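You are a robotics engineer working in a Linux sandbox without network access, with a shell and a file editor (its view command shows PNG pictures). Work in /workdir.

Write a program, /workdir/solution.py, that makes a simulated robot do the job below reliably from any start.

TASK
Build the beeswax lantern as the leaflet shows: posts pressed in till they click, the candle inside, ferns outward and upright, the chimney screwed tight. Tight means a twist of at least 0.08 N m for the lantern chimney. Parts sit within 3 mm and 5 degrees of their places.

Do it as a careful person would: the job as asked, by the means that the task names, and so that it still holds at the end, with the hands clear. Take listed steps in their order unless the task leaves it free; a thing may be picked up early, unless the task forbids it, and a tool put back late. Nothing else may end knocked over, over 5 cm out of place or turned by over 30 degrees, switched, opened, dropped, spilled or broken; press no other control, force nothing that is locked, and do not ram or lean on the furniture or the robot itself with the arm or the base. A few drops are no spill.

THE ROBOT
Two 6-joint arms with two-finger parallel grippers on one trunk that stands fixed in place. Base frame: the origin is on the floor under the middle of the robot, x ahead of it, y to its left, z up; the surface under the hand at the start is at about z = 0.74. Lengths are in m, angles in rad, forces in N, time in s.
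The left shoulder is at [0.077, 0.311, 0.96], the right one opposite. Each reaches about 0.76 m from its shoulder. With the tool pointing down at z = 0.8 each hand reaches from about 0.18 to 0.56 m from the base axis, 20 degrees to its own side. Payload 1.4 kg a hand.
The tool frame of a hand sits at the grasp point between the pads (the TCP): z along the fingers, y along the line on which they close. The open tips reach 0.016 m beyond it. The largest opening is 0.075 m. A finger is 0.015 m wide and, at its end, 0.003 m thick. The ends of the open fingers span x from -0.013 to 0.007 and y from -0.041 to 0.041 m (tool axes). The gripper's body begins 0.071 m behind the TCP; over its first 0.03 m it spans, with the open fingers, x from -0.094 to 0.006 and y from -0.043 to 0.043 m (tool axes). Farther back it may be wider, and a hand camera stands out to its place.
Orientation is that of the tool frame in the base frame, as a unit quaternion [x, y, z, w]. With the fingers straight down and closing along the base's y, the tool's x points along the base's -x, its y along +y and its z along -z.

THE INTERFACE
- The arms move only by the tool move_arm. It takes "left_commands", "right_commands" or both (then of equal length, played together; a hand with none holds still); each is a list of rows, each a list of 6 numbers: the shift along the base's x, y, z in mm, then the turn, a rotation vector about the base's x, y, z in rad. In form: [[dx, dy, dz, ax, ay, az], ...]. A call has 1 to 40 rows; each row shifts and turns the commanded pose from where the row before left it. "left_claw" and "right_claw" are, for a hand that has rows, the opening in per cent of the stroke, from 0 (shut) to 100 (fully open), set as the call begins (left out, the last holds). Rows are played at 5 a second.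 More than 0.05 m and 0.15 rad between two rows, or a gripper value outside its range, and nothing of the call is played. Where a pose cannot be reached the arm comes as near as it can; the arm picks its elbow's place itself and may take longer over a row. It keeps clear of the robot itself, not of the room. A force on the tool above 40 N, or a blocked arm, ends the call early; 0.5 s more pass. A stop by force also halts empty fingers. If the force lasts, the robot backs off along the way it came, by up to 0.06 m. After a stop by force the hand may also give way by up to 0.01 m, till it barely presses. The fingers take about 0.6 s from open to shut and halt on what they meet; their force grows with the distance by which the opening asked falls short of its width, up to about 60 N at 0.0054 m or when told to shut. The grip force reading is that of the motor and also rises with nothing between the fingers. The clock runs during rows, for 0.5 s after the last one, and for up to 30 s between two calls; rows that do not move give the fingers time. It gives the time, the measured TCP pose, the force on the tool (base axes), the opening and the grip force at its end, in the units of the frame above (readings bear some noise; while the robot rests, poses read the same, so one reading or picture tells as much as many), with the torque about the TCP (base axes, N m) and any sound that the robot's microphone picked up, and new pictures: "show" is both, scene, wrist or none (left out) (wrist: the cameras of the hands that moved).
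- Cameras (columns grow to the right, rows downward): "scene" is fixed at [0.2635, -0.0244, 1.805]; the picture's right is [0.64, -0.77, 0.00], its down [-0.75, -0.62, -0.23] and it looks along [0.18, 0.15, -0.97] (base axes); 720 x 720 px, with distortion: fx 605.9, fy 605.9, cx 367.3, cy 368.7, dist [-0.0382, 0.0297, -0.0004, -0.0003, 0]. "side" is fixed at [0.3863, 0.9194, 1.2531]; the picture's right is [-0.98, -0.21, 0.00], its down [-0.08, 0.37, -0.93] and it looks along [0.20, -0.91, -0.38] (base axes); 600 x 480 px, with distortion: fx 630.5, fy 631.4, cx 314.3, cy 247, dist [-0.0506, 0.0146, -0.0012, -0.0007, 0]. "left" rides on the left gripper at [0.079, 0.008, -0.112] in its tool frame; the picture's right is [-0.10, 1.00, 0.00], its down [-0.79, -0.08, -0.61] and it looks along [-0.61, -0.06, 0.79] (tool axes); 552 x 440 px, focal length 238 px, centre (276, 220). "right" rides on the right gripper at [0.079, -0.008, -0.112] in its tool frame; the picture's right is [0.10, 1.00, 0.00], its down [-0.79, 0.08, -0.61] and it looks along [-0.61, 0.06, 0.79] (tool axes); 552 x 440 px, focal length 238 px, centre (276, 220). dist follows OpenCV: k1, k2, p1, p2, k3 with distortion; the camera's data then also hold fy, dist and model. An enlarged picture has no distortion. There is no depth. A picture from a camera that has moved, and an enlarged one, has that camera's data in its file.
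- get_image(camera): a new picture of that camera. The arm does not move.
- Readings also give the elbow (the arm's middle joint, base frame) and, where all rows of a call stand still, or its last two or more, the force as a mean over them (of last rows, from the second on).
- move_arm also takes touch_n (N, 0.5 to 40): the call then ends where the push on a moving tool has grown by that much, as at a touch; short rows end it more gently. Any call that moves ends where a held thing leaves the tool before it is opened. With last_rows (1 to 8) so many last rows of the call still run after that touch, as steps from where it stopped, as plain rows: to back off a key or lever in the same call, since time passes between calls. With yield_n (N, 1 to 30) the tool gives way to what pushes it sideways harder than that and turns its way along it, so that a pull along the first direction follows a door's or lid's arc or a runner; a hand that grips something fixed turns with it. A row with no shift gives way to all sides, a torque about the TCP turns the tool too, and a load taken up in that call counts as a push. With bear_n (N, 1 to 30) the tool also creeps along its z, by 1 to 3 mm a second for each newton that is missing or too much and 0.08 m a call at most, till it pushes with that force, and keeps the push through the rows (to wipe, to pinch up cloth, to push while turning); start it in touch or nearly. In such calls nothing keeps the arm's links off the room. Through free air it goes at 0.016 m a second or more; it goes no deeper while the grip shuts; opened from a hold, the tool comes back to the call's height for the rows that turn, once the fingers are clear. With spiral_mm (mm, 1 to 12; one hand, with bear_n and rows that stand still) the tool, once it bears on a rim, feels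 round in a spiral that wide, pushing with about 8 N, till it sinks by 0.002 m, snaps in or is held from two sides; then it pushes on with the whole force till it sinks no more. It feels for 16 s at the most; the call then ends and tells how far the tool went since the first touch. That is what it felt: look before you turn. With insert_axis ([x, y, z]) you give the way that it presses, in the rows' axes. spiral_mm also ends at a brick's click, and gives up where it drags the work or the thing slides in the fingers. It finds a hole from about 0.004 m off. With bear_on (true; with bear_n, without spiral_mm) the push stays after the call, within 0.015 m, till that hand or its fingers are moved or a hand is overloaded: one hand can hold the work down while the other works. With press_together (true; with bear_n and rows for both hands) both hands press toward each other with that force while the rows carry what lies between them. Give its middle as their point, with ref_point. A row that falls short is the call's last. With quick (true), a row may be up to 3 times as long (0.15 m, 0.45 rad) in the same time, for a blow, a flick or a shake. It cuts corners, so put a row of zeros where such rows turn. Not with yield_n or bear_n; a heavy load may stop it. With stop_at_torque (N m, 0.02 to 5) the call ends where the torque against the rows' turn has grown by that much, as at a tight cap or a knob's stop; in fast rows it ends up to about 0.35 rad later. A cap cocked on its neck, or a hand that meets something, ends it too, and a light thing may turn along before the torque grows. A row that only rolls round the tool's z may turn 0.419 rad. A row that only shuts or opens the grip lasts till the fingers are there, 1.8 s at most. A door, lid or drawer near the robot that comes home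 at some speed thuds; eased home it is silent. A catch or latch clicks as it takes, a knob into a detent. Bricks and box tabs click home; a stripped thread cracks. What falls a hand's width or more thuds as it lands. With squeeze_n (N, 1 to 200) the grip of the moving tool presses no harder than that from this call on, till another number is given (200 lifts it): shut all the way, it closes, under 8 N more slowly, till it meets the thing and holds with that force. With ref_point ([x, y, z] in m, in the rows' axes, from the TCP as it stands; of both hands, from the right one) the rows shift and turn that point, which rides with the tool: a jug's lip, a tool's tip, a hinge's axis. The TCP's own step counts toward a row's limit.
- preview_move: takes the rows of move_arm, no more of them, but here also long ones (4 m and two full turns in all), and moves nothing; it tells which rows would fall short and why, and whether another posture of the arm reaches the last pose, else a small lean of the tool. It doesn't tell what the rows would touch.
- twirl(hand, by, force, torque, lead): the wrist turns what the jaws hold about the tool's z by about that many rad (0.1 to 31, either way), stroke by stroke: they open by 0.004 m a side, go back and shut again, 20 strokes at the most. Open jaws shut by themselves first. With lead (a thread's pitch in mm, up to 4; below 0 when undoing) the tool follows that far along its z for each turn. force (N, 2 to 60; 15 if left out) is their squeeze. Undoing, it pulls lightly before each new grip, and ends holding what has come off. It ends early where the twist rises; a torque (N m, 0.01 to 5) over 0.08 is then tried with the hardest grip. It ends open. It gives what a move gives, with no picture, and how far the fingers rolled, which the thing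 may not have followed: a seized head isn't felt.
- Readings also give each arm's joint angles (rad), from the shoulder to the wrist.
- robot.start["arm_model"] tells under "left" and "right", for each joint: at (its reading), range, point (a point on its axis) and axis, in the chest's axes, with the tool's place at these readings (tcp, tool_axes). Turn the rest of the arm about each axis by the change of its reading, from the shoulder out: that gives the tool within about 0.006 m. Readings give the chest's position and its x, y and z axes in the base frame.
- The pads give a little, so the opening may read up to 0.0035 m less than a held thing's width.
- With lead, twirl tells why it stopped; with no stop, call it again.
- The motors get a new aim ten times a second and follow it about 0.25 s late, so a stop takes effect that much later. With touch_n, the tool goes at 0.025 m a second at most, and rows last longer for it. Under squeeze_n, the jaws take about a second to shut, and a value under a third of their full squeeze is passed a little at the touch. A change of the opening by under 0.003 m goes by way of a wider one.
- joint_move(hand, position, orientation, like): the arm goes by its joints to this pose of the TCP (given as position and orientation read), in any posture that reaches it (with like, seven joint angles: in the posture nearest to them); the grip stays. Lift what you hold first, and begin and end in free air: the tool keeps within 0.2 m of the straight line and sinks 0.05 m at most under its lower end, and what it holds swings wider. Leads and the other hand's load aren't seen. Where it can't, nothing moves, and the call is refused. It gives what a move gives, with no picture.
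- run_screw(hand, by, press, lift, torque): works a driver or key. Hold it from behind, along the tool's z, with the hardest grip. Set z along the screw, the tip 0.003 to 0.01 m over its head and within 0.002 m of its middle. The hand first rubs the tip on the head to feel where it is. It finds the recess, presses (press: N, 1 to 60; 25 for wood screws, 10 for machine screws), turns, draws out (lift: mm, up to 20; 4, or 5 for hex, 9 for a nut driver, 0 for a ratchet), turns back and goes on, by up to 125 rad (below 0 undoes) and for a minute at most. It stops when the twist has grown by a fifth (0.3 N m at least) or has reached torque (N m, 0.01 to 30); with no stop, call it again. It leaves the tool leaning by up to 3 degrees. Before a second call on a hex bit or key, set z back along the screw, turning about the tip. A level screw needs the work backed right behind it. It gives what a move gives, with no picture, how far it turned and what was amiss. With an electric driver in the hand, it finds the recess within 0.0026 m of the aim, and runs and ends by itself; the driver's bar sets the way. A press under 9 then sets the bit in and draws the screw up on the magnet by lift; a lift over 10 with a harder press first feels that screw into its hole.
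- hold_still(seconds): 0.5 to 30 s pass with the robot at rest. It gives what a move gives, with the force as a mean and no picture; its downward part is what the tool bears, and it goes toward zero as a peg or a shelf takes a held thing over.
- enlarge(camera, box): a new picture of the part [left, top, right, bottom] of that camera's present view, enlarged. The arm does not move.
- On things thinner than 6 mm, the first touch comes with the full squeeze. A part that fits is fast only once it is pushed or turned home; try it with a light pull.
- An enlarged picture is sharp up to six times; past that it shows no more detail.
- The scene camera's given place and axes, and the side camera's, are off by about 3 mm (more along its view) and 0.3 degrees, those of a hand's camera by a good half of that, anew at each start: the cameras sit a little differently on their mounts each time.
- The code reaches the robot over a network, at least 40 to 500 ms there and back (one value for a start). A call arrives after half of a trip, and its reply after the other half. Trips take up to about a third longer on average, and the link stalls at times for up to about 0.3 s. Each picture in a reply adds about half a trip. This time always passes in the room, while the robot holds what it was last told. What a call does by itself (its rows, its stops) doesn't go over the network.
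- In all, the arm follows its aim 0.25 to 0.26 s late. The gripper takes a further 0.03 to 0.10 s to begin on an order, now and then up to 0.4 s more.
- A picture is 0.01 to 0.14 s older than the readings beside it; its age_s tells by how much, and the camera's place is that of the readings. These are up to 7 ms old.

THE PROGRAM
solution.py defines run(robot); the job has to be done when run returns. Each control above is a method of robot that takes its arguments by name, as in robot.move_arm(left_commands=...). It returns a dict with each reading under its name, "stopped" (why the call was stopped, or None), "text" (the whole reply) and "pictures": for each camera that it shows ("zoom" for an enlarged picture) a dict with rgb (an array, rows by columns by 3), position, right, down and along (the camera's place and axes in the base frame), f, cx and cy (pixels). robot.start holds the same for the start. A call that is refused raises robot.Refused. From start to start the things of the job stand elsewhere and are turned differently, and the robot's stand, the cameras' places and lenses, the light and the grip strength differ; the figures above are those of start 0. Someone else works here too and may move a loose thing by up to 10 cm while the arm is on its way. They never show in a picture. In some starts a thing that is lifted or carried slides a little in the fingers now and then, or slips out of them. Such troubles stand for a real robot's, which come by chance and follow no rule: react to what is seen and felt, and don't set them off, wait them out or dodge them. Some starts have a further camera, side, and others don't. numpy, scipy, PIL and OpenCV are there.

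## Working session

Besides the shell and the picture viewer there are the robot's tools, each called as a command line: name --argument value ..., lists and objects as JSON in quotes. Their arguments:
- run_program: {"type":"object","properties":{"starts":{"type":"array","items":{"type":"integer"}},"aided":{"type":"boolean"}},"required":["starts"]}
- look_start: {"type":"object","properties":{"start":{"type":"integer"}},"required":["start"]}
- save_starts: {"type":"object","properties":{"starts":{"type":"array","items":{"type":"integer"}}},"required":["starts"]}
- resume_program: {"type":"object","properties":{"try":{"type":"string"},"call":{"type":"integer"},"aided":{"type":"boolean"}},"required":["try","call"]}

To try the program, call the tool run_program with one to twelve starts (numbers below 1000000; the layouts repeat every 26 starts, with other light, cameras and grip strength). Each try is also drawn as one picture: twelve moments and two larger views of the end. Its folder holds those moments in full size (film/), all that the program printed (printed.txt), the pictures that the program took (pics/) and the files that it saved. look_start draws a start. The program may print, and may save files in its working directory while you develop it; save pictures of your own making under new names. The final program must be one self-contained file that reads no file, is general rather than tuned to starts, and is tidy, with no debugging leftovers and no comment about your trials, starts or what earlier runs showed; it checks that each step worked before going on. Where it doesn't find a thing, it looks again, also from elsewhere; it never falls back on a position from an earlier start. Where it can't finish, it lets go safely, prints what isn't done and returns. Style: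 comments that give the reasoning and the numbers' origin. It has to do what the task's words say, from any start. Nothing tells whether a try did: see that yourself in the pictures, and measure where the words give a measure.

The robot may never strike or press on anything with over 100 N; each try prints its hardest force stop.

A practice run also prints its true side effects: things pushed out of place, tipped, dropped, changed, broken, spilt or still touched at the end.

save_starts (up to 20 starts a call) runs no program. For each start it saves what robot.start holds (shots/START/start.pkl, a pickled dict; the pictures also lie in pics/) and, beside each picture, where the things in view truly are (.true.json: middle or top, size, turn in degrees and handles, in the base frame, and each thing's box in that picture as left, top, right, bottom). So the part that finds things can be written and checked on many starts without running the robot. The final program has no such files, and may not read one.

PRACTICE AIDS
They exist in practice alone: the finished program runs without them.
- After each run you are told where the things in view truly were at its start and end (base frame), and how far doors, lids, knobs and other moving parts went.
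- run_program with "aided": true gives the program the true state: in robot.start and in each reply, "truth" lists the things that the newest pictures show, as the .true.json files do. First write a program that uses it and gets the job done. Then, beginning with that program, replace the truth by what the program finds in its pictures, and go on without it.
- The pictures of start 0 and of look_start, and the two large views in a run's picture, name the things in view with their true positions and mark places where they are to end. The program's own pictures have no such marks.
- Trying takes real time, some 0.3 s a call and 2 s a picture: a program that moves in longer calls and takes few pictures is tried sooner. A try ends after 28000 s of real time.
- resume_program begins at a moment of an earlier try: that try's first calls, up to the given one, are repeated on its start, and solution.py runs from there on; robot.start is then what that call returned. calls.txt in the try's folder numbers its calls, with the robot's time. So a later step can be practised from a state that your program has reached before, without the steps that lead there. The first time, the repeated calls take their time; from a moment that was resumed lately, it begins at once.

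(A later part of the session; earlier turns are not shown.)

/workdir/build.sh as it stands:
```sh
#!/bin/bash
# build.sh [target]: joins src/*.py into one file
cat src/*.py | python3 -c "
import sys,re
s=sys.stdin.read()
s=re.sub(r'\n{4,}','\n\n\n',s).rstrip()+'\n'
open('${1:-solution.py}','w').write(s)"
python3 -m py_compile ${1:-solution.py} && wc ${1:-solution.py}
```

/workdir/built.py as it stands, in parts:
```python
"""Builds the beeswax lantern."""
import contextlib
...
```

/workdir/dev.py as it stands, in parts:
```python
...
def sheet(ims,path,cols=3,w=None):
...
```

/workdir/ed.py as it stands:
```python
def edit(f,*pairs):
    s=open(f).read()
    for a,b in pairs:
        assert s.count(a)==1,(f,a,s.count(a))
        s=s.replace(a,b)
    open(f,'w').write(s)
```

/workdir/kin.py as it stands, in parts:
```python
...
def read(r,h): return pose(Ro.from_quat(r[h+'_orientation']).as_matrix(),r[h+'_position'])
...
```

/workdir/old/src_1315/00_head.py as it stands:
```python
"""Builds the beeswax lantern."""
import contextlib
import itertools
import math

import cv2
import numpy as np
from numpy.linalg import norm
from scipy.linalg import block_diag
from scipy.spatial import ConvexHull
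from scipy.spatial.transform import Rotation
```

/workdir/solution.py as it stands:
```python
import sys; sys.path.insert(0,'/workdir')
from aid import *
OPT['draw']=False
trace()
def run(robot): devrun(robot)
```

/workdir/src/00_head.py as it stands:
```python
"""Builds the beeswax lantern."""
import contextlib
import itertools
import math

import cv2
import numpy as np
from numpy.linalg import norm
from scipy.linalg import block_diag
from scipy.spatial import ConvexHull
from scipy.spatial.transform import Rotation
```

```bash
cd /workdir && python3 - <<'E'
import ed
ed.edit('src/00_head.py',('"""Builds the beeswax lantern."""','''"""Builds the beeswax lantern in the leaflet's order: posts, candle, panes, roof, chimney.

The parts fit within a millimetre, but the hands lie millimetres and degrees from where they
are read. So each part's shape is fitted to the edges in the hand cameras' pictures, and all
fine moves go by what is seen: one hand works while the other one watches from the side.
The base is first drawn to where both can reach it. A step that fails raises `Trouble`;
the hands then draw back, the whole table is looked over, and the step is tried anew.
"""'''))
E
cat > unused.py <<'E'
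import ast,re,sys
s=open('built.py').read(); t=ast.parse(s); names=set()
for n in ast.walk(t):
    if isinstance(n,(ast.FunctionDef,ast.ClassDef)): names.add(n.name)
    if isinstance(n,ast.Name) and isinstance(n.ctx,ast.Store): names.add(n.id)
    if isinstance(n,ast.Attribute) and isinstance(n.ctx,ast.Store): names.add(n.attr)
    if isinstance(n,ast.arg): names.add(n.arg)
print([n for n in names if len(re.findall(r'\b%s\b'%n,s))<2])
E
./build.sh built.py; python3 unused.py
```

```text
  2398  14626 119231 built.py
['run', 'OTHER']
```

```bash
cd /workdir && sed -i '/^OTHER = /d' src/10_geometry.py && ./build.sh && cp -r src old/src_1440 && cp solution.py old/solution_043.py
```

```text
  2397  14620 119188 solution.py
```

run_program --starts '[468,469,470,471,472,475,476,477,478,479,487,490]'

```text
start 468: the program ran to its end; ended at 1298 s after 789 calls; force stops 0; side effects: none; picture: runs/044_start468/film.png
truly, at the start (base frame, m): lantern base middle [0.443, -0.037, 0.753], turned 44.0 degrees; votive candle middle [0.748, -0.224, 0.765], turned -90.0 degrees; beeswax pane middle [0.412, -0.276, 0.8], turned -88.0 degrees; beeswax pane middle [0.452, -0.274, 0.8], turned -88.0 degrees; beeswax pane middle [0.492, -0.273, 0.8], turned -88.0 degrees; beeswax pane middle [0.532, -0.272, 0.8], turned -88.0 degrees; lantern roof middle [0.587, 0.19, 0.746], turned 162.0 degrees; lantern post middle [0.457, 0.25, 0.814], turned -90.0 degrees; lantern post middle [0.457, 0.202, 0.814], turned -90.0 degrees; lantern post middle [0.457, 0.154, 0.814], turned -90.0 degrees; lantern post middle [0.456, 0.106, 0.814], turned -90.0 degrees; lantern chimney middle [0.589, -0.1, 0.762], turned -167.0 degrees; post holder middle [0.457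, 0.178, 0.75], turned -90.0 degrees; roof rest middle [0.603, 0.355, 0.746], turned -90.0 degrees; pane holder middle [0.472, -0.274, 0.753], turned -88.0 degrees
truly, at the end (base frame, m): lantern base middle [0.313, -0.048, 0.753], turned 2.0 degrees; votive candle middle [0.313, -0.048, 0.785], turned -33.0 degrees; beeswax pane middle [0.261, -0.05, 0.82], turned -88.0 degrees; beeswax pane middle [0.312, 0.004, 0.82], turned -178.0 degrees; beeswax pane middle [0.365, -0.047, 0.82], turned 92.0 degrees; beeswax pane middle [0.315, -0.1, 0.82], turned 2.0 degrees; lantern roof middle [0.314, -0.048, 0.883], turned 91.0 degrees; lantern post middle [0.367, -0.098, 0.82], turned -179.0 degrees; lantern post middle [0.263, -0.102, 0.82], turned -178.0 degrees; lantern post middle [0.364, 0.006, 0.82], turned -89.0 degrees; lantern post middle [0.26, 0.002, 0.82], turned -179.0 degrees; lantern chimney middle [0.314, -0.048, 0.904], turned -155.0 degrees; pane holder middle [0.472, -0.274, 0.753], turned -88.0 degrees; post holder middle [0.455, 0.179, 0.75], turned -91.0 degrees
The lantern is built.

start 469: the program ran to its end; ended at 1337 s after 768 calls; force stops 0; side effects: none; picture: runs/044_start469/film.png
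truly, at the start (base frame, m): lantern base middle [0.563, 0.1, 0.753], turned 158.0 degrees; votive candle middle [0.594, -0.047, 0.765], turned -65.0 degrees; beeswax pane middle [0.4, -0.25, 0.8], turned -74.0 degrees; beeswax pane middle [0.438, -0.239, 0.8], turned -74.0 degrees; beeswax pane middle [0.476, -0.228, 0.8], turned -74.0 degrees; beeswax pane middle [0.515, -0.216, 0.8], turned -74.0 degrees; lantern roof middle [0.734, 0.375, 0.746], turned 162.0 degrees; lantern post middle [0.409, 0.43, 0.814], turned -78.0 degrees; lantern post middle [0.419, 0.383, 0.814], turned -78.0 degrees; lantern post middle [0.429, 0.336, 0.814], turned -78.0 degrees; lantern post middle [0.439, 0.289, 0.814], turned -78.0 degrees; lantern chimney middle [0.361, 0.114, 0.762], turned -94.0 degrees; pane holder middle [0.457, -0.233, 0.753], turned -74.0 degrees; post holder middle [0.424, 0.36, 0.75], turned -78.0 degrees
truly, at the end (base frame, m): lantern base middle [0.313, -0.042, 0.753], turned -177.0 degrees; votive candle middle [0.312, -0.043, 0.785], turned -48.0 degrees; beeswax pane middle [0.365, -0.04, 0.82], turned 93.0 degrees; beeswax pane middle [0.26, -0.044, 0.82], turned -87.0 degrees; beeswax pane middle [0.31, 0.01, 0.82], turned -177.0 degrees; beeswax pane middle [0.315, -0.094, 0.82], turned 3.0 degrees; lantern roof middle [0.313, -0.042, 0.883], turned 92.0 degrees; lantern post middle [0.367, -0.091, 0.82], turned -178.0 degrees; lantern post middle [0.263, -0.096, 0.82], turned -178.0 degrees; lantern post middle [0.362, 0.012, 0.82], turned -178.0 degrees; lantern post middle [0.258, 0.008, 0.82], turned -177.0 degrees; lantern chimney middle [0.313, -0.042, 0.904], turned -77.0 degrees; post holder middle [0.422, 0.359, 0.75], turned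 -78.0 degrees; pane holder middle [0.457, -0.233, 0.753], turned -74.0 degrees; roof rest middle [0.6, 0.406, 0.746], turned -92.0 degrees
The lantern is built.

start 470: the program ran to its end; ended at 1170 s after 772 calls; force stops 0; side effects: none; picture: runs/044_start470/film.png
truly, at the start (base frame, m): lantern base middle [0.327, -0.08, 0.753], turned -58.0 degrees; votive candle middle [0.585, -0.04, 0.765], turned 6.0 degrees; beeswax pane middle [0.466, -0.296, 0.8], turned -107.0 degrees; beeswax pane middle [0.504, -0.307, 0.8], turned -107.0 degrees; beeswax pane middle [0.542, -0.318, 0.8], turned -107.0 degrees; beeswax pane middle [0.581, -0.33, 0.8], turned -107.0 degrees; lantern roof middle [0.573, 0.241, 0.758], turned -80.0 degrees; lantern post middle [0.387, 0.284, 0.814], turned -113.0 degrees; lantern post middle [0.368, 0.24, 0.814], turned -113.0 degrees; lantern post middle [0.35, 0.195, 0.814], turned -113.0 degrees; lantern post middle [0.331, 0.151, 0.814], turned -113.0 degrees; lantern chimney middle [0.555, -0.172, 0.762], turned 159.0 degrees; post holder middle [0.359, 0.218, 0.75], turned -113.0 degrees; roof rest middle [0.553, 0.255, 0.746], turned -90.0 degrees; pane holder middle [0.523, -0.313, 0.753], turned -107.0 degrees
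truly, at the end (base frame, m): lantern base middle [0.304, -0.047, 0.753], turned -85.0 degrees; votive candle middle [0.304, -0.048, 0.785], turned 24.0 degrees; beeswax pane middle [0.299, 0.005, 0.82], turned -175.0 degrees; beeswax pane middle [0.356, -0.043, 0.82], turned 95.0 degrees; beeswax pane middle [0.308, -0.099, 0.82], turned 5.0 degrees; beeswax pane middle [0.252, -0.051, 0.82], turned -85.0 degrees; lantern roof middle [0.304, -0.047, 0.883], turned -176.0 degrees; lantern post middle [0.36, -0.095, 0.82], turned -176.0 degrees; lantern post middle [0.256, -0.103, 0.82], turned -176.0 degrees; lantern post middle [0.352, 0.009, 0.82], turned -176.0 degrees; lantern post middle [0.248, 0.001, 0.82], turned -176.0 degrees; lantern chimney middle [0.304, -0.047, 0.904], turned -147.0 degrees; post holder middle [0.357, 0.218, 0.75], turned -113.0 degrees; pane holder middle [0.523, -0.313, 0.753], turned -107.0 degrees
The lantern is built.

start 471: the program ran to its end; ended at 1228 s after 749 calls; force stops 0; side effects: none; picture: runs/044_start471/film.png
truly, at the start (base frame, m): lantern base middle [0.477, 0.062, 0.753], turned -127.0 degrees; votive candle middle [0.671, -0.281, 0.765], turned 153.0 degrees; beeswax pane middle [0.377, -0.24, 0.8], turned -103.0 degrees; beeswax pane middle [0.416, -0.249, 0.8], turned -103.0 degrees; beeswax pane middle [0.455, -0.258, 0.8], turned -103.0 degrees; beeswax pane middle [0.494, -0.266, 0.8], turned -103.0 degrees; lantern roof middle [0.544, 0.489, 0.746], turned -166.0 degrees; lantern post middle [0.364, 0.372, 0.814], turned -89.0 degrees; lantern post middle [0.365, 0.324, 0.814], turned -89.0 degrees; lantern post middle [0.365, 0.276, 0.814], turned -89.0 degrees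; lantern post middle [0.366, 0.228, 0.814], turned -89.0 degrees; lantern chimney middle [0.57, 0.248, 0.762], turned -116.0 degrees; post holder middle [0.365, 0.3, 0.75], turned -89.0 degrees; pane holder middle [0.435, -0.253, 0.753], turned -103.0 degrees; roof rest middle [0.603, 0.355, 0.746], turned -90.0 degrees
truly, at the end (base frame, m): lantern base middle [0.315, -0.045, 0.753], turned -90.0 degrees; votive candle middle [0.314, -0.046, 0.785], turned -72.0 degrees; beeswax pane middle [0.314, 0.006, 0.82], turned -179.0 degrees; beeswax pane middle [0.263, -0.046, 0.82], turned -89.0 degrees; beeswax pane middle [0.315, -0.098, 0.82], turned 1.0 degrees; beeswax pane middle [0.367, -0.045, 0.82], turned 91.0 degrees; lantern roof middle [0.315, -0.045, 0.883], turned 90.0 degrees; lantern post middle [0.367, -0.097, 0.82], turned -180.0 degrees; lantern post middle [0.263, -0.098, 0.82], turned -180.0 degrees; lantern post middle [0.366, 0.007, 0.82], turned -90.0 degrees; lantern post middle [0.262, 0.006, 0.82], turned -180.0 degrees; lantern chimney middle [0.315, -0.045, 0.904], turned -177.0 degrees; post holder middle [0.364, 0.3, 0.75], turned -89.0 degrees; pane holder middle [0.434, -0.253, 0.753], turned -103.0 degrees
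The lantern is built.

start 472: the program ran to its end; ended at 1201 s after 790 calls; force stops 0; side effects: none; picture: runs/044_start472/film.png
truly, at the start (base frame, m): lantern base middle [0.593, -0.006, 0.753], turned 84.0 degrees; votive candle middle [0.283, -0.236, 0.765], turned -72.0 degrees; beeswax pane middle [0.5, -0.3, 0.8], turned -63.0 degrees; beeswax pane middle [0.535, -0.282, 0.8], turned -63.0 degrees; beeswax pane middle [0.571, -0.263, 0.8], turned -63.0 degrees; beeswax pane middle [0.606, -0.245, 0.8], turned -63.0 degrees; lantern roof middle [0.611, 0.278, 0.755], turned -96.0 degrees; lantern post middle [0.418, 0.416, 0.814], turned -95.0 degrees; lantern post middle [0.414, 0.368, 0.814], turned -95.0 degrees; lantern post middle [0.409, 0.32, 0.814], turned -95.0 degrees; lantern post middle [0.405, 0.273, 0.814], turned -95.0 degrees; lantern chimney middle [0.468, 0.144, 0.762], turned 146.0 degrees; post holder middle [0.411, 0.344, 0.75], turned -95.0 degrees; pane holder middle [0.553, -0.272, 0.753], turned -63.0 degrees; roof rest middle [0.553, 0.355, 0.746], turned -90.0 degrees
truly, at the end (base frame, m): lantern base middle [0.318, -0.045, 0.753], turned 90.0 degrees; votive candle middle [0.317, -0.045, 0.785], turned -87.0 degrees; beeswax pane middle [0.317, -0.098, 0.82], turned 0.0 degrees; beeswax pane middle [0.317, 0.007, 0.82], turned -180.0 degrees; beeswax pane middle [0.265, -0.046, 0.82], turned -90.0 degrees; beeswax pane middle [0.369, -0.045, 0.82], turned 90.0 degrees; lantern roof middle [0.318, -0.045, 0.883], turned 180.0 degrees; lantern post middle [0.37, -0.097, 0.82], turned -180.0 degrees; lantern post middle [0.266, -0.098, 0.82], turned -180.0 degrees; lantern post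 middle [0.369, 0.007, 0.82], turned 180.0 degrees; lantern post middle [0.265, 0.006, 0.82], turned -180.0 degrees; lantern chimney middle [0.318, -0.045, 0.904], turned 113.0 degrees; post holder middle [0.41, 0.344, 0.75], turned -95.0 degrees; roof rest middle [0.553, 0.355, 0.746], turned -90.0 degrees; pane holder middle [0.554, -0.277, 0.753], turned -63.0 degrees
The lantern is built.

start 475: the program ran to its end; ended at 1269 s after 859 calls; force stops 0; side effects: none; picture: runs/044_start475/film.png
truly, at the start (base frame, m): lantern base middle [0.407, -0.05, 0.753], turned -140.0 degrees; votive candle middle [0.489, -0.485, 0.765], turned 82.0 degrees; beeswax pane middle [0.415, -0.369, 0.8], turned -92.0 degrees; beeswax pane middle [0.455, -0.37, 0.8], turned -92.0 degrees; beeswax pane middle [0.495, -0.372, 0.8], turned -92.0 degrees; beeswax pane middle [0.535, -0.374, 0.8], turned -92.0 degrees; lantern roof middle [0.585, 0.275, 0.755], turned -83.0 degrees; lantern post middle [0.386, 0.283, 0.814], turned -105.0 degrees; lantern post middle [0.374, 0.237, 0.814], turned -105.0 degrees; lantern post middle [0.361, 0.19, 0.814], turned -105.0 degrees; lantern post middle [0.349, 0.144, 0.814], turned -105.0 degrees; lantern chimney middle [0.394, -0.198, 0.762], turned 166.0 degrees; post holder middle [0.367, 0.213, 0.75], turned -105.0 degrees; pane holder middle [0.475, -0.371, 0.753], turned -92.0 degrees; roof rest middle [0.515, 0.231, 0.746], turned -58.0 degrees; leaflet middle [0.686, -0.08, 0.873], turned -99.0 degrees
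truly, at the end (base frame, m): lantern base middle [0.31, -0.042, 0.753], turned -177.0 degrees; beeswax pane middle [0.312, -0.094, 0.82], turned 3.0 degrees; beeswax pane middle [0.307, 0.01, 0.82], turned -177.0 degrees; beeswax pane middle [0.258, -0.045, 0.82], turned -87.0 degrees; beeswax pane middle [0.361, -0.04, 0.82], turned 93.0 degrees; lantern roof middle [0.31, -0.042, 0.883], turned -178.0 degrees; lantern post middle [0.364, -0.092, 0.82], turned -178.0 degrees; lantern post middle [0.261, -0.097, 0.82], turned -177.0 degrees; lantern post middle [0.359, 0.012, 0.82], turned -177.0 degrees; lantern post middle [0.255, 0.007, 0.82], turned -177.0 degrees; lantern chimney middle [0.31, -0.042, 0.904], turned 178.0 degrees; pane holder middle [0.475, -0.371, 0.753], turned -92.0 degrees; post holder middle [0.366, 0.214, 0.75], turned -105.0 degrees; roof rest middle [0.515, 0.231, 0.746], turned -59.0 degrees
The lantern is built.

start 476: the program ran to its end; ended at 664 s after 426 calls; force stops 0; side effects: none; picture: runs/044_start476/film.png
truly, at the start (base frame, m): lantern base middle [0.467, -0.053, 0.753], turned -2.0 degrees; votive candle middle [0.641, -0.199, 0.765], turned 143.0 degrees; beeswax pane middle [0.337, -0.333, 0.8], turned -72.0 degrees; beeswax pane middle [0.375, -0.32, 0.8], turned -72.0 degrees; beeswax pane middle [0.413, -0.307, 0.8], turned -72.0 degrees; beeswax pane middle [0.45, -0.295, 0.8], turned -72.0 degrees; lantern roof middle [0.722, 0.289, 0.756], turned -148.0 degrees; lantern post middle [0.498, 0.284, 0.814], turned -120.0 degrees; lantern post middle [0.475, 0.243, 0.814], turned -120.0 degrees; lantern post middle [0.451, 0.201, 0.814], turned -120.0 degrees; lantern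 post middle [0.427, 0.159, 0.814], turned -120.0 degrees; lantern chimney middle [0.487, 0.444, 0.762], turned -97.0 degrees; pane holder middle [0.394, -0.314, 0.753], turned -72.0 degrees; post holder middle [0.463, 0.222, 0.75], turned -120.0 degrees
truly, at the end (base frame, m): lantern base middle [0.32, -0.043, 0.753], turned -3.0 degrees; votive candle middle [0.699, -0.116, 0.762], turned 144.0 degrees; beeswax pane middle [0.337, -0.333, 0.8], turned -72.0 degrees; beeswax pane middle [0.375, -0.32, 0.8], turned -72.0 degrees; beeswax pane middle [0.413, -0.307, 0.8], turned -72.0 degrees; beeswax pane middle [0.45, -0.295, 0.8], turned -72.0 degrees; lantern roof middle [0.722, 0.289, 0.756], turned -148.0 degrees; lantern post middle [0.369, -0.098, 0.82], turned 177.0 degrees; lantern post middle [0.266, -0.093, 0.82], turned 177.0 degrees; lantern post middle [0.374, 0.006, 0.82], turned -94.0 degrees; lantern post middle [0.271, 0.011, 0.82], turned 177.0 degrees; lantern chimney middle [0.487, 0.444, 0.762], turned -97.0 degrees; pane holder middle [0.394, -0.314, 0.753], turned -72.0 degrees; post holder middle [0.461, 0.223, 0.75], turned -119.0 degrees
Not done: mount candle, mount pane, mount pane, mount pane, mount pane, return rack, mount roof, mount chimney, screw - the candle is nowhere to be seen

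start 477: the program ran to its end; ended at 1357 s after 734 calls; force stops 0; side effects: none; picture: runs/044_start477/film.png
truly, at the start (base frame, m): lantern base middle [0.513, -0.006, 0.753], turned 5.0 degrees; votive candle middle [0.455, 0.126, 0.765], turned 105.0 degrees; beeswax pane middle [0.412, -0.292, 0.8], turned -110.0 degrees; beeswax pane middle [0.45, -0.305, 0.8], turned -110.0 degrees; beeswax pane middle [0.487, -0.319, 0.8], turned -110.0 degrees; beeswax pane middle [0.525, -0.332, 0.8], turned -110.0 degrees; lantern roof middle [0.529, 0.474, 0.753], turned 134.0 degrees; lantern post middle [0.364, 0.227, 0.814], turned -129.0 degrees; lantern post middle [0.334, 0.189, 0.814], turned -129.0 degrees; lantern post middle [0.304, 0.152, 0.814], turned -129.0 degrees; lantern post middle [0.274, 0.115, 0.814], turned -129.0 degrees; lantern chimney middle [0.226, 0.356, 0.762], turned -62.0 degrees; post holder middle [0.319, 0.171, 0.75], turned -129.0 degrees; pane holder middle [0.469, -0.312, 0.753], turned -110.0 degrees; roof rest middle [0.553, 0.355, 0.746], turned -90.0 degrees
truly, at the end (base frame, m): lantern base middle [0.319, -0.048, 0.753], turned -1.0 degrees; votive candle middle [0.319, -0.047, 0.785], turned 79.0 degrees; beeswax pane middle [0.32, 0.004, 0.82], turned 179.0 degrees; beeswax pane middle [0.318, -0.1, 0.82], turned -1.0 degrees; beeswax pane middle [0.371, -0.049, 0.82], turned 89.0 degrees; beeswax pane middle [0.267, -0.046, 0.82], turned -91.0 degrees; lantern roof middle [0.319, -0.048, 0.883], turned -2.0 degrees; lantern post middle [0.37, -0.101, 0.82], turned 178.0 degrees; lantern post middle [0.266, -0.098, 0.82], turned 178.0 degrees; lantern post middle [0.373, 0.003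, 0.82], turned -91.0 degrees; lantern post middle [0.269, 0.006, 0.82], turned -91.0 degrees; lantern chimney middle [0.319, -0.048, 0.904], turned -65.0 degrees; pane holder middle [0.468, -0.312, 0.753], turned -110.0 degrees; post holder middle [0.317, 0.171, 0.75], turned -129.0 degrees; roof rest middle [0.553, 0.355, 0.746], turned -90.0 degrees
The lantern is built.

start 478: the program ran to its end; ended at 1320 s after 864 calls; force stops 0; side effects: none; picture: runs/044_start478/film.png
truly, at the start (base frame, m): lantern base middle [0.395, 0.083, 0.753], turned 50.0 degrees; votive candle middle [0.591, 0.03, 0.765], turned 141.0 degrees; beeswax pane middle [0.467, -0.21, 0.8], turned -62.0 degrees; beeswax pane middle [0.502, -0.191, 0.8], turned -62.0 degrees; beeswax pane middle [0.537, -0.172, 0.8], turned -62.0 degrees; beeswax pane middle [0.572, -0.153, 0.8], turned -62.0 degrees; lantern roof middle [0.639, 0.399, 0.758], turned 120.0 degrees; lantern post middle [0.408, 0.423, 0.814], turned -88.0 degrees; lantern post middle [0.409, 0.375, 0.814], turned -88.0 degrees; lantern post middle [0.411, 0.327, 0.814], turned -88.0 degrees; lantern post middle [0.412, 0.279, 0.814], turned -88.0 degrees; lantern chimney middle [0.217, 0.14, 0.762], turned -51.0 degrees; post holder middle [0.41, 0.351, 0.75], turned -88.0 degrees; pane holder middle [0.519, -0.181, 0.753], turned -62.0 degrees
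truly, at the end (base frame, m): lantern base middle [0.325, -0.032, 0.753], turned 91.0 degrees; votive candle middle [0.325, -0.032, 0.785], turned 128.0 degrees; beeswax pane middle [0.273, -0.033, 0.82], turned -89.0 degrees; beeswax pane middle [0.326, -0.084, 0.82], turned 1.0 degrees; beeswax pane middle [0.377, -0.031, 0.82], turned 91.0 degrees; beeswax pane middle [0.324, 0.02, 0.82], turned -179.0 degrees; lantern roof middle [0.325, -0.032, 0.883], turned 1.0 degrees; lantern post middle [0.378, -0.083, 0.82], turned -179.0 degrees; lantern post middle [0.274, -0.085, 0.82], turned -179.0 degrees; lantern post middle [0.376, 0.021, 0.82], turned -89.0 degrees; lantern post middle [0.272, 0.019, 0.82], turned -179.0 degrees; lantern chimney middle [0.325, -0.032, 0.904], turned 18.0 degrees; post holder middle [0.407, 0.351, 0.75], turned -88.0 degrees
The lantern is built.

start 479: the program ran to its end; ended at 1326 s after 784 calls; force stops 0; side effects: none; picture: runs/044_start479/film.png
truly, at the start (base frame, m): lantern base middle [0.387, 0.074, 0.753], turned 91.0 degrees; votive candle middle [0.714, -0.254, 0.765], turned -55.0 degrees; beeswax pane middle [0.492, -0.221, 0.8], turned -60.0 degrees; beeswax pane middle [0.527, -0.201, 0.8], turned -60.0 degrees; beeswax pane middle [0.562, -0.181, 0.8], turned -60.0 degrees; beeswax pane middle [0.596, -0.161, 0.8], turned -60.0 degrees; lantern roof middle [0.665, 0.131, 0.746], turned 67.0 degrees; lantern post middle [0.455, 0.337, 0.814], turned -121.0 degrees; lantern post middle [0.43, 0.296, 0.814], turned -121.0 degrees; lantern post middle [0.406, 0.255, 0.814], turned -121.0 degrees; lantern post middle [0.381, 0.214, 0.814], turned -121.0 degrees; lantern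 chimney middle [0.55, 0.449, 0.762], turned -40.0 degrees; post holder middle [0.418, 0.275, 0.75], turned -121.0 degrees; roof rest middle [0.653, 0.355, 0.746], turned -90.0 degrees; pane holder middle [0.544, -0.191, 0.753], turned -60.0 degrees
truly, at the end (base frame, m): lantern base middle [0.323, -0.044, 0.753], turned 88.0 degrees; votive candle middle [0.324, -0.045, 0.785], turned -21.0 degrees; beeswax pane middle [0.322, -0.096, 0.82], turned -2.0 degrees; beeswax pane middle [0.271, -0.043, 0.82], turned -92.0 degrees; beeswax pane middle [0.375, -0.046, 0.82], turned 88.0 degrees; beeswax pane middle [0.324, 0.007, 0.82], turned 178.0 degrees; lantern roof middle [0.323, -0.044, 0.883], turned -2.0 degrees; lantern post middle [0.374, -0.098, 0.82], turned 178.0 degrees; lantern post middle [0.27, -0.095, 0.82], turned 179.0 degrees; lantern post middle [0.377, 0.006, 0.82], turned -92.0 degrees; lantern post middle [0.273, 0.009, 0.82], turned 178.0 degrees; lantern chimney middle [0.323, -0.044, 0.904], turned -110.0 degrees; post holder middle [0.417, 0.276, 0.75], turned -121.0 degrees
The lantern is built.

start 487: the program ran to its end; ended at 1281 s after 822 calls; force stops 0; side effects: none; picture: runs/044_start487/film.png
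truly, at the start (base frame, m): lantern base middle [0.486, -0.087, 0.753], turned 45.0 degrees; votive candle middle [0.67, -0.052, 0.765], turned -4.0 degrees; beeswax pane middle [0.492, -0.338, 0.8], turned -71.0 degrees; beeswax pane middle [0.529, -0.325, 0.8], turned -71.0 degrees; beeswax pane middle [0.567, -0.313, 0.8], turned -71.0 degrees; beeswax pane middle [0.605, -0.3, 0.8], turned -71.0 degrees; lantern roof middle [0.572, 0.133, 0.746], turned 97.0 degrees; lantern post middle [0.393, 0.289, 0.814], turned -123.0 degrees; lantern post middle [0.367, 0.249, 0.814], turned -123.0 degrees; lantern post middle [0.34, 0.209, 0.814], turned -123.0 degrees; lantern post middle [0.314, 0.169, 0.814], turned -123.0 degrees; lantern chimney middle [0.695, 0.089, 0.762], turned 97.0 degrees; post holder middle [0.354, 0.229, 0.75], turned -123.0 degrees; pane holder middle [0.548, -0.319, 0.753], turned -71.0 degrees; roof rest middle [0.603, 0.305, 0.746], turned -90.0 degrees
truly, at the end (base frame, m): lantern base middle [0.313, -0.05, 0.753], turned 86.0 degrees; votive candle middle [0.313, -0.051, 0.785], turned 13.0 degrees; beeswax pane middle [0.31, -0.102, 0.82], turned -4.0 degrees; beeswax pane middle [0.317, 0.002, 0.82], turned 176.0 degrees; beeswax pane middle [0.261, -0.047, 0.82], turned -94.0 degrees; beeswax pane middle [0.365, -0.054, 0.82], turned 86.0 degrees; lantern roof middle [0.313, -0.05, 0.883], turned 85.0 degrees; lantern post middle [0.362, -0.106, 0.82], turned 176.0 degrees; lantern post middle [0.258, -0.098, 0.82], turned 175.0 degrees; lantern post middle [0.369, -0.002, 0.82], turned -95.0 degrees; lantern post middle [0.265, 0.005, 0.82], turned 175.0 degrees; lantern chimney middle [0.313, -0.05, 0.904], turned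 80.0 degrees; post holder middle [0.352, 0.23, 0.75], turned -123.0 degrees; pane holder middle [0.551, -0.32, 0.753], turned -72.0 degrees
The lantern is built.

start 490: the program ran to its end; ended at 1037 s after 623 calls; force stops 0; side effects: none; picture: runs/044_start490/film.png
truly, at the start (base frame, m): lantern base middle [0.446, -0.015, 0.753], turned 170.0 degrees; votive candle middle [0.488, -0.176, 0.765], turned 2.0 degrees; beeswax pane middle [0.448, -0.375, 0.8], turned -58.0 degrees; beeswax pane middle [0.482, -0.354, 0.8], turned -58.0 degrees; beeswax pane middle [0.516, -0.333, 0.8], turned -58.0 degrees; beeswax pane middle [0.55, -0.311, 0.8], turned -58.0 degrees; lantern roof middle [0.651, 0.351, 0.754], turned 104.0 degrees; lantern post middle [0.435, 0.263, 0.814], turned -71.0 degrees; lantern post middle [0.451, 0.218, 0.814], turned -71.0 degrees; lantern post middle [0.466, 0.172, 0.814], turned -71.0 degrees; lantern post middle [0.482, 0.127, 0.814], turned -71.0 degrees; lantern chimney middle [0.643, 0.088, 0.762], turned -6.0 degrees; pane holder middle [0.499, -0.343, 0.753], turned -58.0 degrees; post holder middle [0.458, 0.195, 0.75], turned -71.0 degrees
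truly, at the end (base frame, m): lantern base middle [0.322, -0.065, 0.753], turned 178.0 degrees; votive candle middle [0.321, -0.066, 0.785], turned 29.0 degrees; beeswax pane middle [0.373, -0.067, 0.82], turned 88.0 degrees; beeswax pane middle [0.32, -0.118, 0.82], turned -2.0 degrees; beeswax pane middle [0.511, -0.336, 0.8], turned -58.0 degrees; beeswax pane middle [0.545, -0.315, 0.8], turned -58.0 degrees; lantern roof middle [0.651, 0.351, 0.754], turned 104.0 degrees; lantern post middle [0.372, -0.119, 0.82], turned 178.0 degrees; lantern post middle [0.268, -0.116, 0.82], turned 178.0 degrees; lantern post middle [0.375, -0.015, 0.82], turned -92.0 degrees; lantern post middle [0.271, -0.012, 0.82], turned 178.0 degrees; lantern chimney middle [0.643, 0.088, 0.762], turned -6.0 degrees; pane holder middle [0.495, -0.346, 0.753], turned -58.0 degrees; post holder middle [0.457, 0.195, 0.75], turned -70.0 degrees
Not done: mount pane, mount pane, return rack, mount roof, mount chimney, screw - the fingers missed the pane holder
```

```bash
cd /workdir; ls runs/044_start476 runs/044_start476/film; tail -100 runs/044_start476/calls.txt | awk '{printf "%s:%s:%s ",$1,$2,substr($4,1,4)}'; echo; ls runs/044_start476/pics/*.png | tail -60 | xargs -n1 basename | tr '\n' ' '
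```

```text
runs/044_start476:
calls.txt
film
film.png
pics
printed.txt
solution.py

runs/044_start476/film:
00_0s.png
01_42s.png
02_69s.png
03_111s.png
04_148s.png
05_195s.png
06_283s.png
07_359s.png
08_484s.png
09_581s.png
10_593s.png
11_664s.png
327:518.3:join 328:520.4:move 329:521.3:join 330:521.4:get_ 331:523.6:move 332:524.4:join 333:526.3:move 334:527.1:join 335:527.3:get_ 336:532.3:move 337:533.2:join 338:535.4:move 339:536.3:join 340:536.4:get_ 341:538.9:move 342:539.7:join 343:539.8:get_ 344:541.2:get_ 345:545.0:move 346:545.9:join 347:550.0:move 348:550.8:join 349:551.0:get_ 350:551.4:get_ 351:553.5:move 352:554.3:join 353:554.5:get_ 354:559.1:move 355:560.0:join 356:562.1:move 357:562.9:join 358:563.1:get_ 359:565.2:move 360:566.0:join 361:567.9:move 362:568.8:join 363:568.9:get_ 364:573.9:move 365:574.7:join 366:577.0:move 367:577.9:join 368:578.0:get_ 369:580.6:move 370:581.4:join 371:581.5:get_ 372:582.9:get_ 373:586.8:move 374:587.7:join 375:591.7:move 376:592.6:join 377:592.7:get_ 378:593.1:get_ 379:595.1:move 380:596.0:join 381:596.1:get_ 382:600.5:move 383:601.4:join 384:603.5:move 385:604.4:join 386:604.5:get_ 387:606.6:move 388:607.5:join 389:609.3:move 390:610.2:join 391:610.4:get_ 392:615.4:move 393:616.2:join 394:618.5:move 395:619.4:join 396:619.5:get_ 397:622.0:move 398:622.8:join 399:622.9:get_ 400:624.2:get_ 401:628.0:move 402:628.9:join 403:633.0:move 404:633.8:join 405:634.0:get_ 406:634.3:get_ 407:636.4:move 408:637.3:join 409:637.4:get_ 410:642.1:move 411:643.0:join 412:645.1:move 413:645.9:join 414:646.1:get_ 415:648.3:move 416:649.1:join 417:651.0:move 418:651.8:join 419:652.0:get_ 420:657.0:move 421:657.9:join 422:660.2:move 423:661.0:join 424:661.1:get_ 425:663.6:move 426:664.4:join 
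266_zoom.png 268_left.png 269_zoom.png 281_right.png 282_zoom.png 283_left.png 284_zoom.png 287_right.png 288_zoom.png 289_left.png 290_zoom.png 297_right.png 298_zoom.png 299_left.png 300_zoom.png 311_right.png 312_zoom.png 313_left.png 314_zoom.png 320_right.png 321_zoom.png 323_right.png 324_zoom.png 328_scene.png 331_right.png 332_zoom.png 334_right.png 335_zoom.png 354_scene.png 355_side.png 360_scene.png 361_side.png 364_left.png 369_left.png 374_right.png 380_right.png 383_scene.png 384_side.png 389_scene.png 390_side.png 393_left.png 398_left.png 403_right.png 408_right.png 412_scene.png 413_side.png 418_scene.png 419_side.png 422_left.png 427_left.png 432_right.png 437_right.png 440_scene.png 441_side.png 446_scene.png 447_side.png 450_left.png 455_left.png 460_right.png 465_right.png 
```

View /workdir/runs/044_start476/film.png

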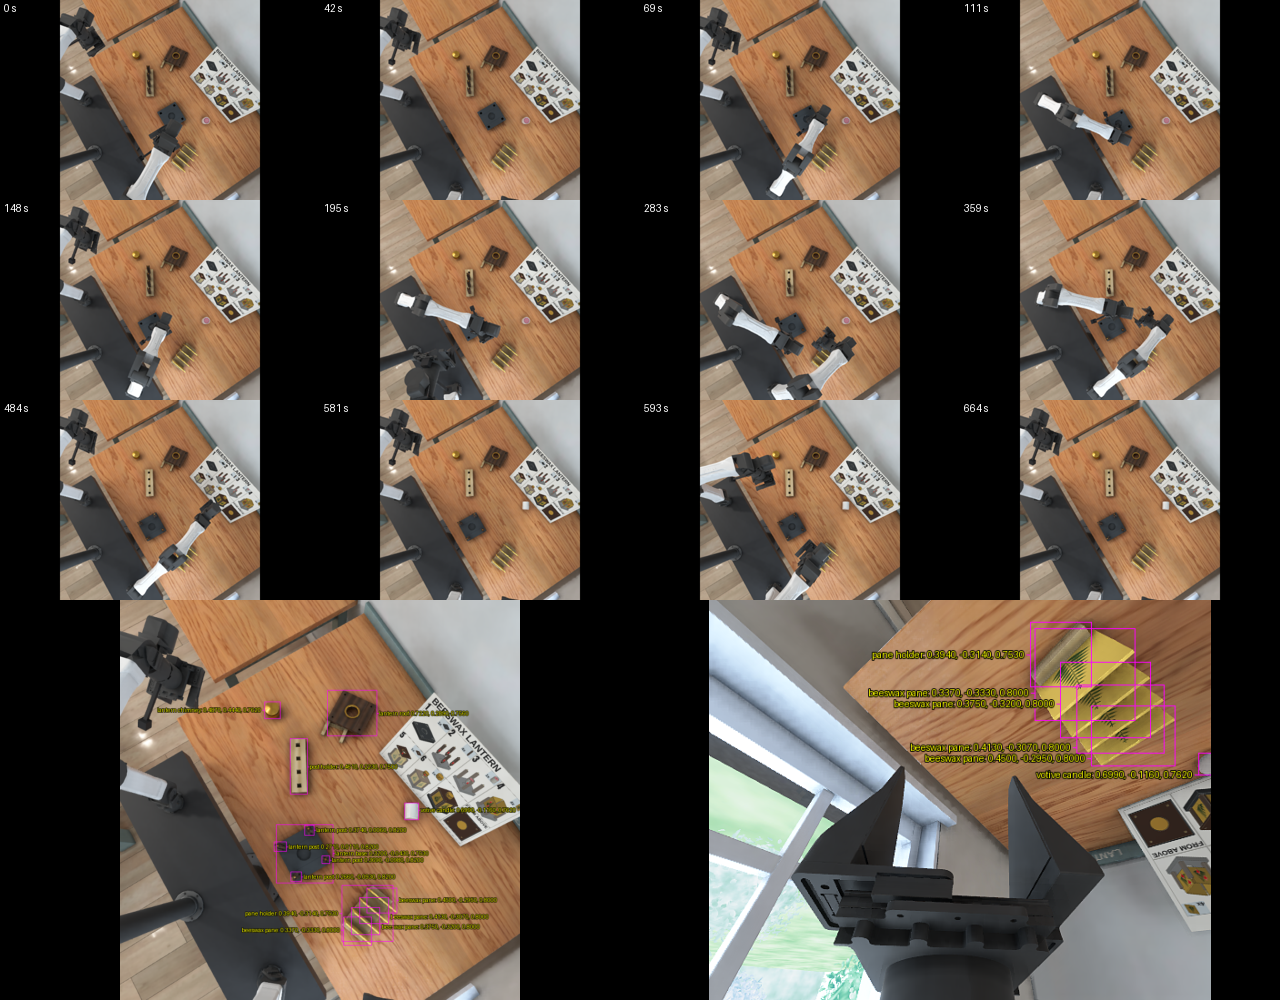

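```bash
cd /workdir && sed -n 280,322p runs/044_start476/calls.txt | awk '{printf "%s:%s:%s ",$1,$2,substr($4,1,4)}'; cat > pics.py <<'E'
import sys,glob,cv2
from lib import sheet
run=sys.argv[1]; ims=[]
for n in sys.argv[2:]:
    f=glob.glob('runs/%s/pics/%03d_*.png'%(run,int(n)))[0]; im=cv2.imread(f); im=cv2.resize(im,(440,int(440*im.shape[0]/im.shape[1]))); cv2.putText(im,f.split('/')[-1],(5,20),0,.6,(0,0,255),2); ims.append(im)
sheet(ims,'v/a.jpg',3)
E
python3 pics.py 044_start476 320 323 328 331 332 334 335 354 355
```

```text
280:445.5:move 281:446.3:join 282:446.5:get_ 283:446.7:enla 284:449.4:move 285:449.5:get_ 286:449.7:enla 287:452.3:move 288:457.4:move 289:458.2:join 290:458.4:get_ 291:467.1:move 292:467.9:join 293:468.1:get_ 294:468.3:enla 295:470.7:move 296:470.9:get_ 297:471.1:enla 298:472.3:move 299:473.4:move 300:474.4:move 301:475.5:move 302:476.5:move 303:477.6:move 304:479.8:move 305:480.8:move 306:481.9:move 307:483.9:move 308:485.6:move 309:487.4:move 310:489.9:move 311:492.2:move 312:493.0:join 313:497.3:move 314:498.1:join 315:498.2:get_ 316:499.5:get_ 317:503.4:move 318:504.3:join 319:508.4:move 320:509.2:join 321:509.3:get_ 322:509.7:get_ 
```

View /workdir/v/a.jpg

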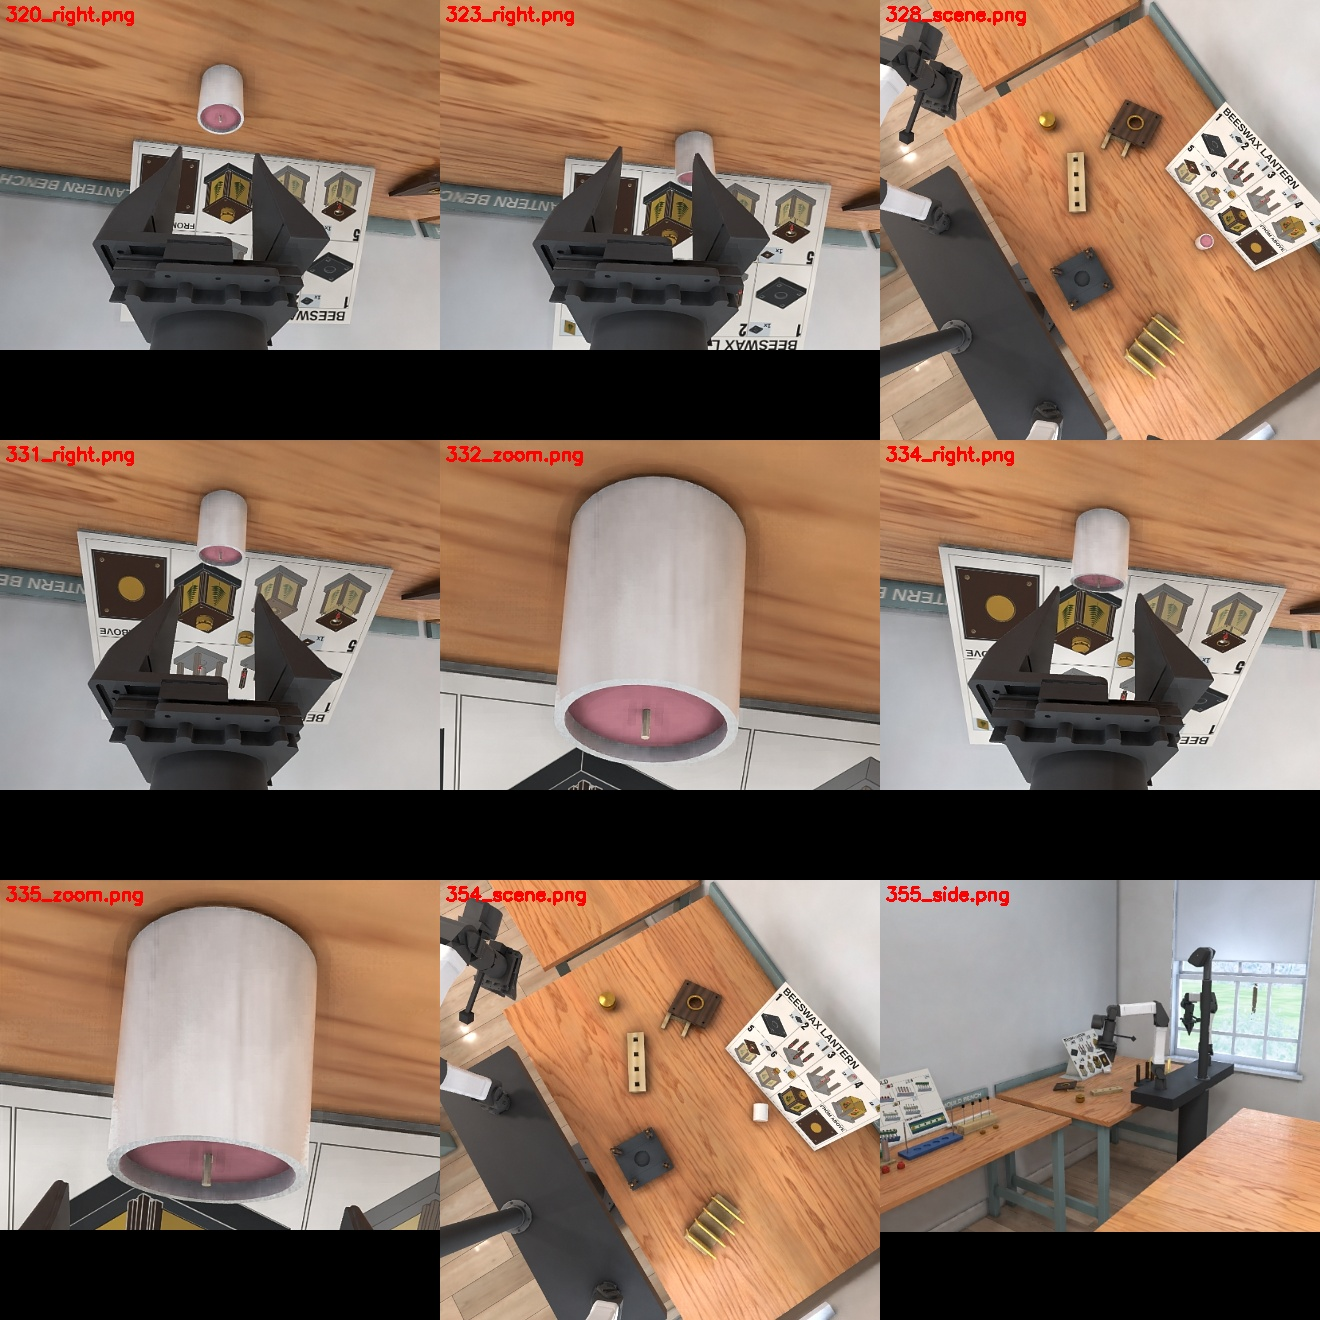

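```bash
cd /workdir; ls; ls runs | tail -15; cat runs/044_start490/printed.txt | tail -20; tail -40 runs/044_start490/calls.txt | cut -c1-260
```

```text
__pycache__
aid.py
build.sh
built.py
dev.py
dims.py
e35.py
e37.py
e41.py
ed.py
exp.py
jl.py
k0.py
kin.py
lib.py
old
par.sh
peek.sh
pics
pics.py
runs
s2.py
seg.sh
shots
solution.py
src
start0
sumry.py
sumry.txt
t1.py
t10.py
t11.py
t12.py
t13.py
t14.py
t15.py
t16.py
t17.py
t18.py
t19.py
t2.py
t20.py
t21.py
t22.py
t23.py
t24.py
t25.py
t26.py
t27.py
t28.py
t29.py
t3.py
t30.py
t31.py
t32.py
t33.py
t34.py
t35.py
t36.py
t37.py
t38.py
t39.py
t4.py
t40.py
t41.py
t42.py
t43.py
t44.py
t45.py
t46.py
t47.py
t48.py
t49.py
t5.py
t50.py
t51.py
t52.py
t53.py
t54.py
t55.py
t56.py
t57.py
t58.py
t59.py
t6.py
t60.py
t61.py
t62.py
t63.py
t7.py
t8.py
t9.py
traced.py
unused.py
v
042_start415
042_start424
042_start450
044_start468
044_start469
044_start470
044_start471
044_start472
044_start475
044_start476
044_start477
044_start478
044_start479
044_start487
044_start490
Not done: mount pane, mount pane, return rack, mount roof, mount chimney, screw - the fingers missed the pane holder
584 962.9 s joint_move
585 963.0 s get_image
586 963.3 s enlarge
587 965.9 s move_arm
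588 966.1 s get_image
589 966.3 s enlarge
590 968.3 s move_arm
591 969.3 s move_arm
592 970.5 s move_arm
593 971.6 s move_arm
594 972.7 s move_arm
595 973.7 s move_arm
596 975.8 s move_arm
597 976.9 s move_arm
598 978.3 s move_arm
599 980.0 s move_arm
600 982.1 s move_arm
601 985.4 s move_arm
602 986.2 s joint_move
603 986.4 s get_image
604 1012.8 s move_arm
605 1013.7 s joint_move
606 1013.8 s get_image
607 1014.1 s enlarge
608 1016.6 s move_arm
609 1016.8 s get_image
610 1017.0 s enlarge
611 1019.0 s move_arm
612 1020.0 s move_arm
613 1021.1 s move_arm
614 1022.2 s move_arm
615 1023.3 s move_arm
616 1024.3 s move_arm
617 1026.4 s move_arm
618 1027.5 s move_arm
619 1028.9 s move_arm
620 1030.6 s move_arm
621 1032.7 s move_arm
622 1036.0 s move_arm
623 1036.8 s joint_move
```

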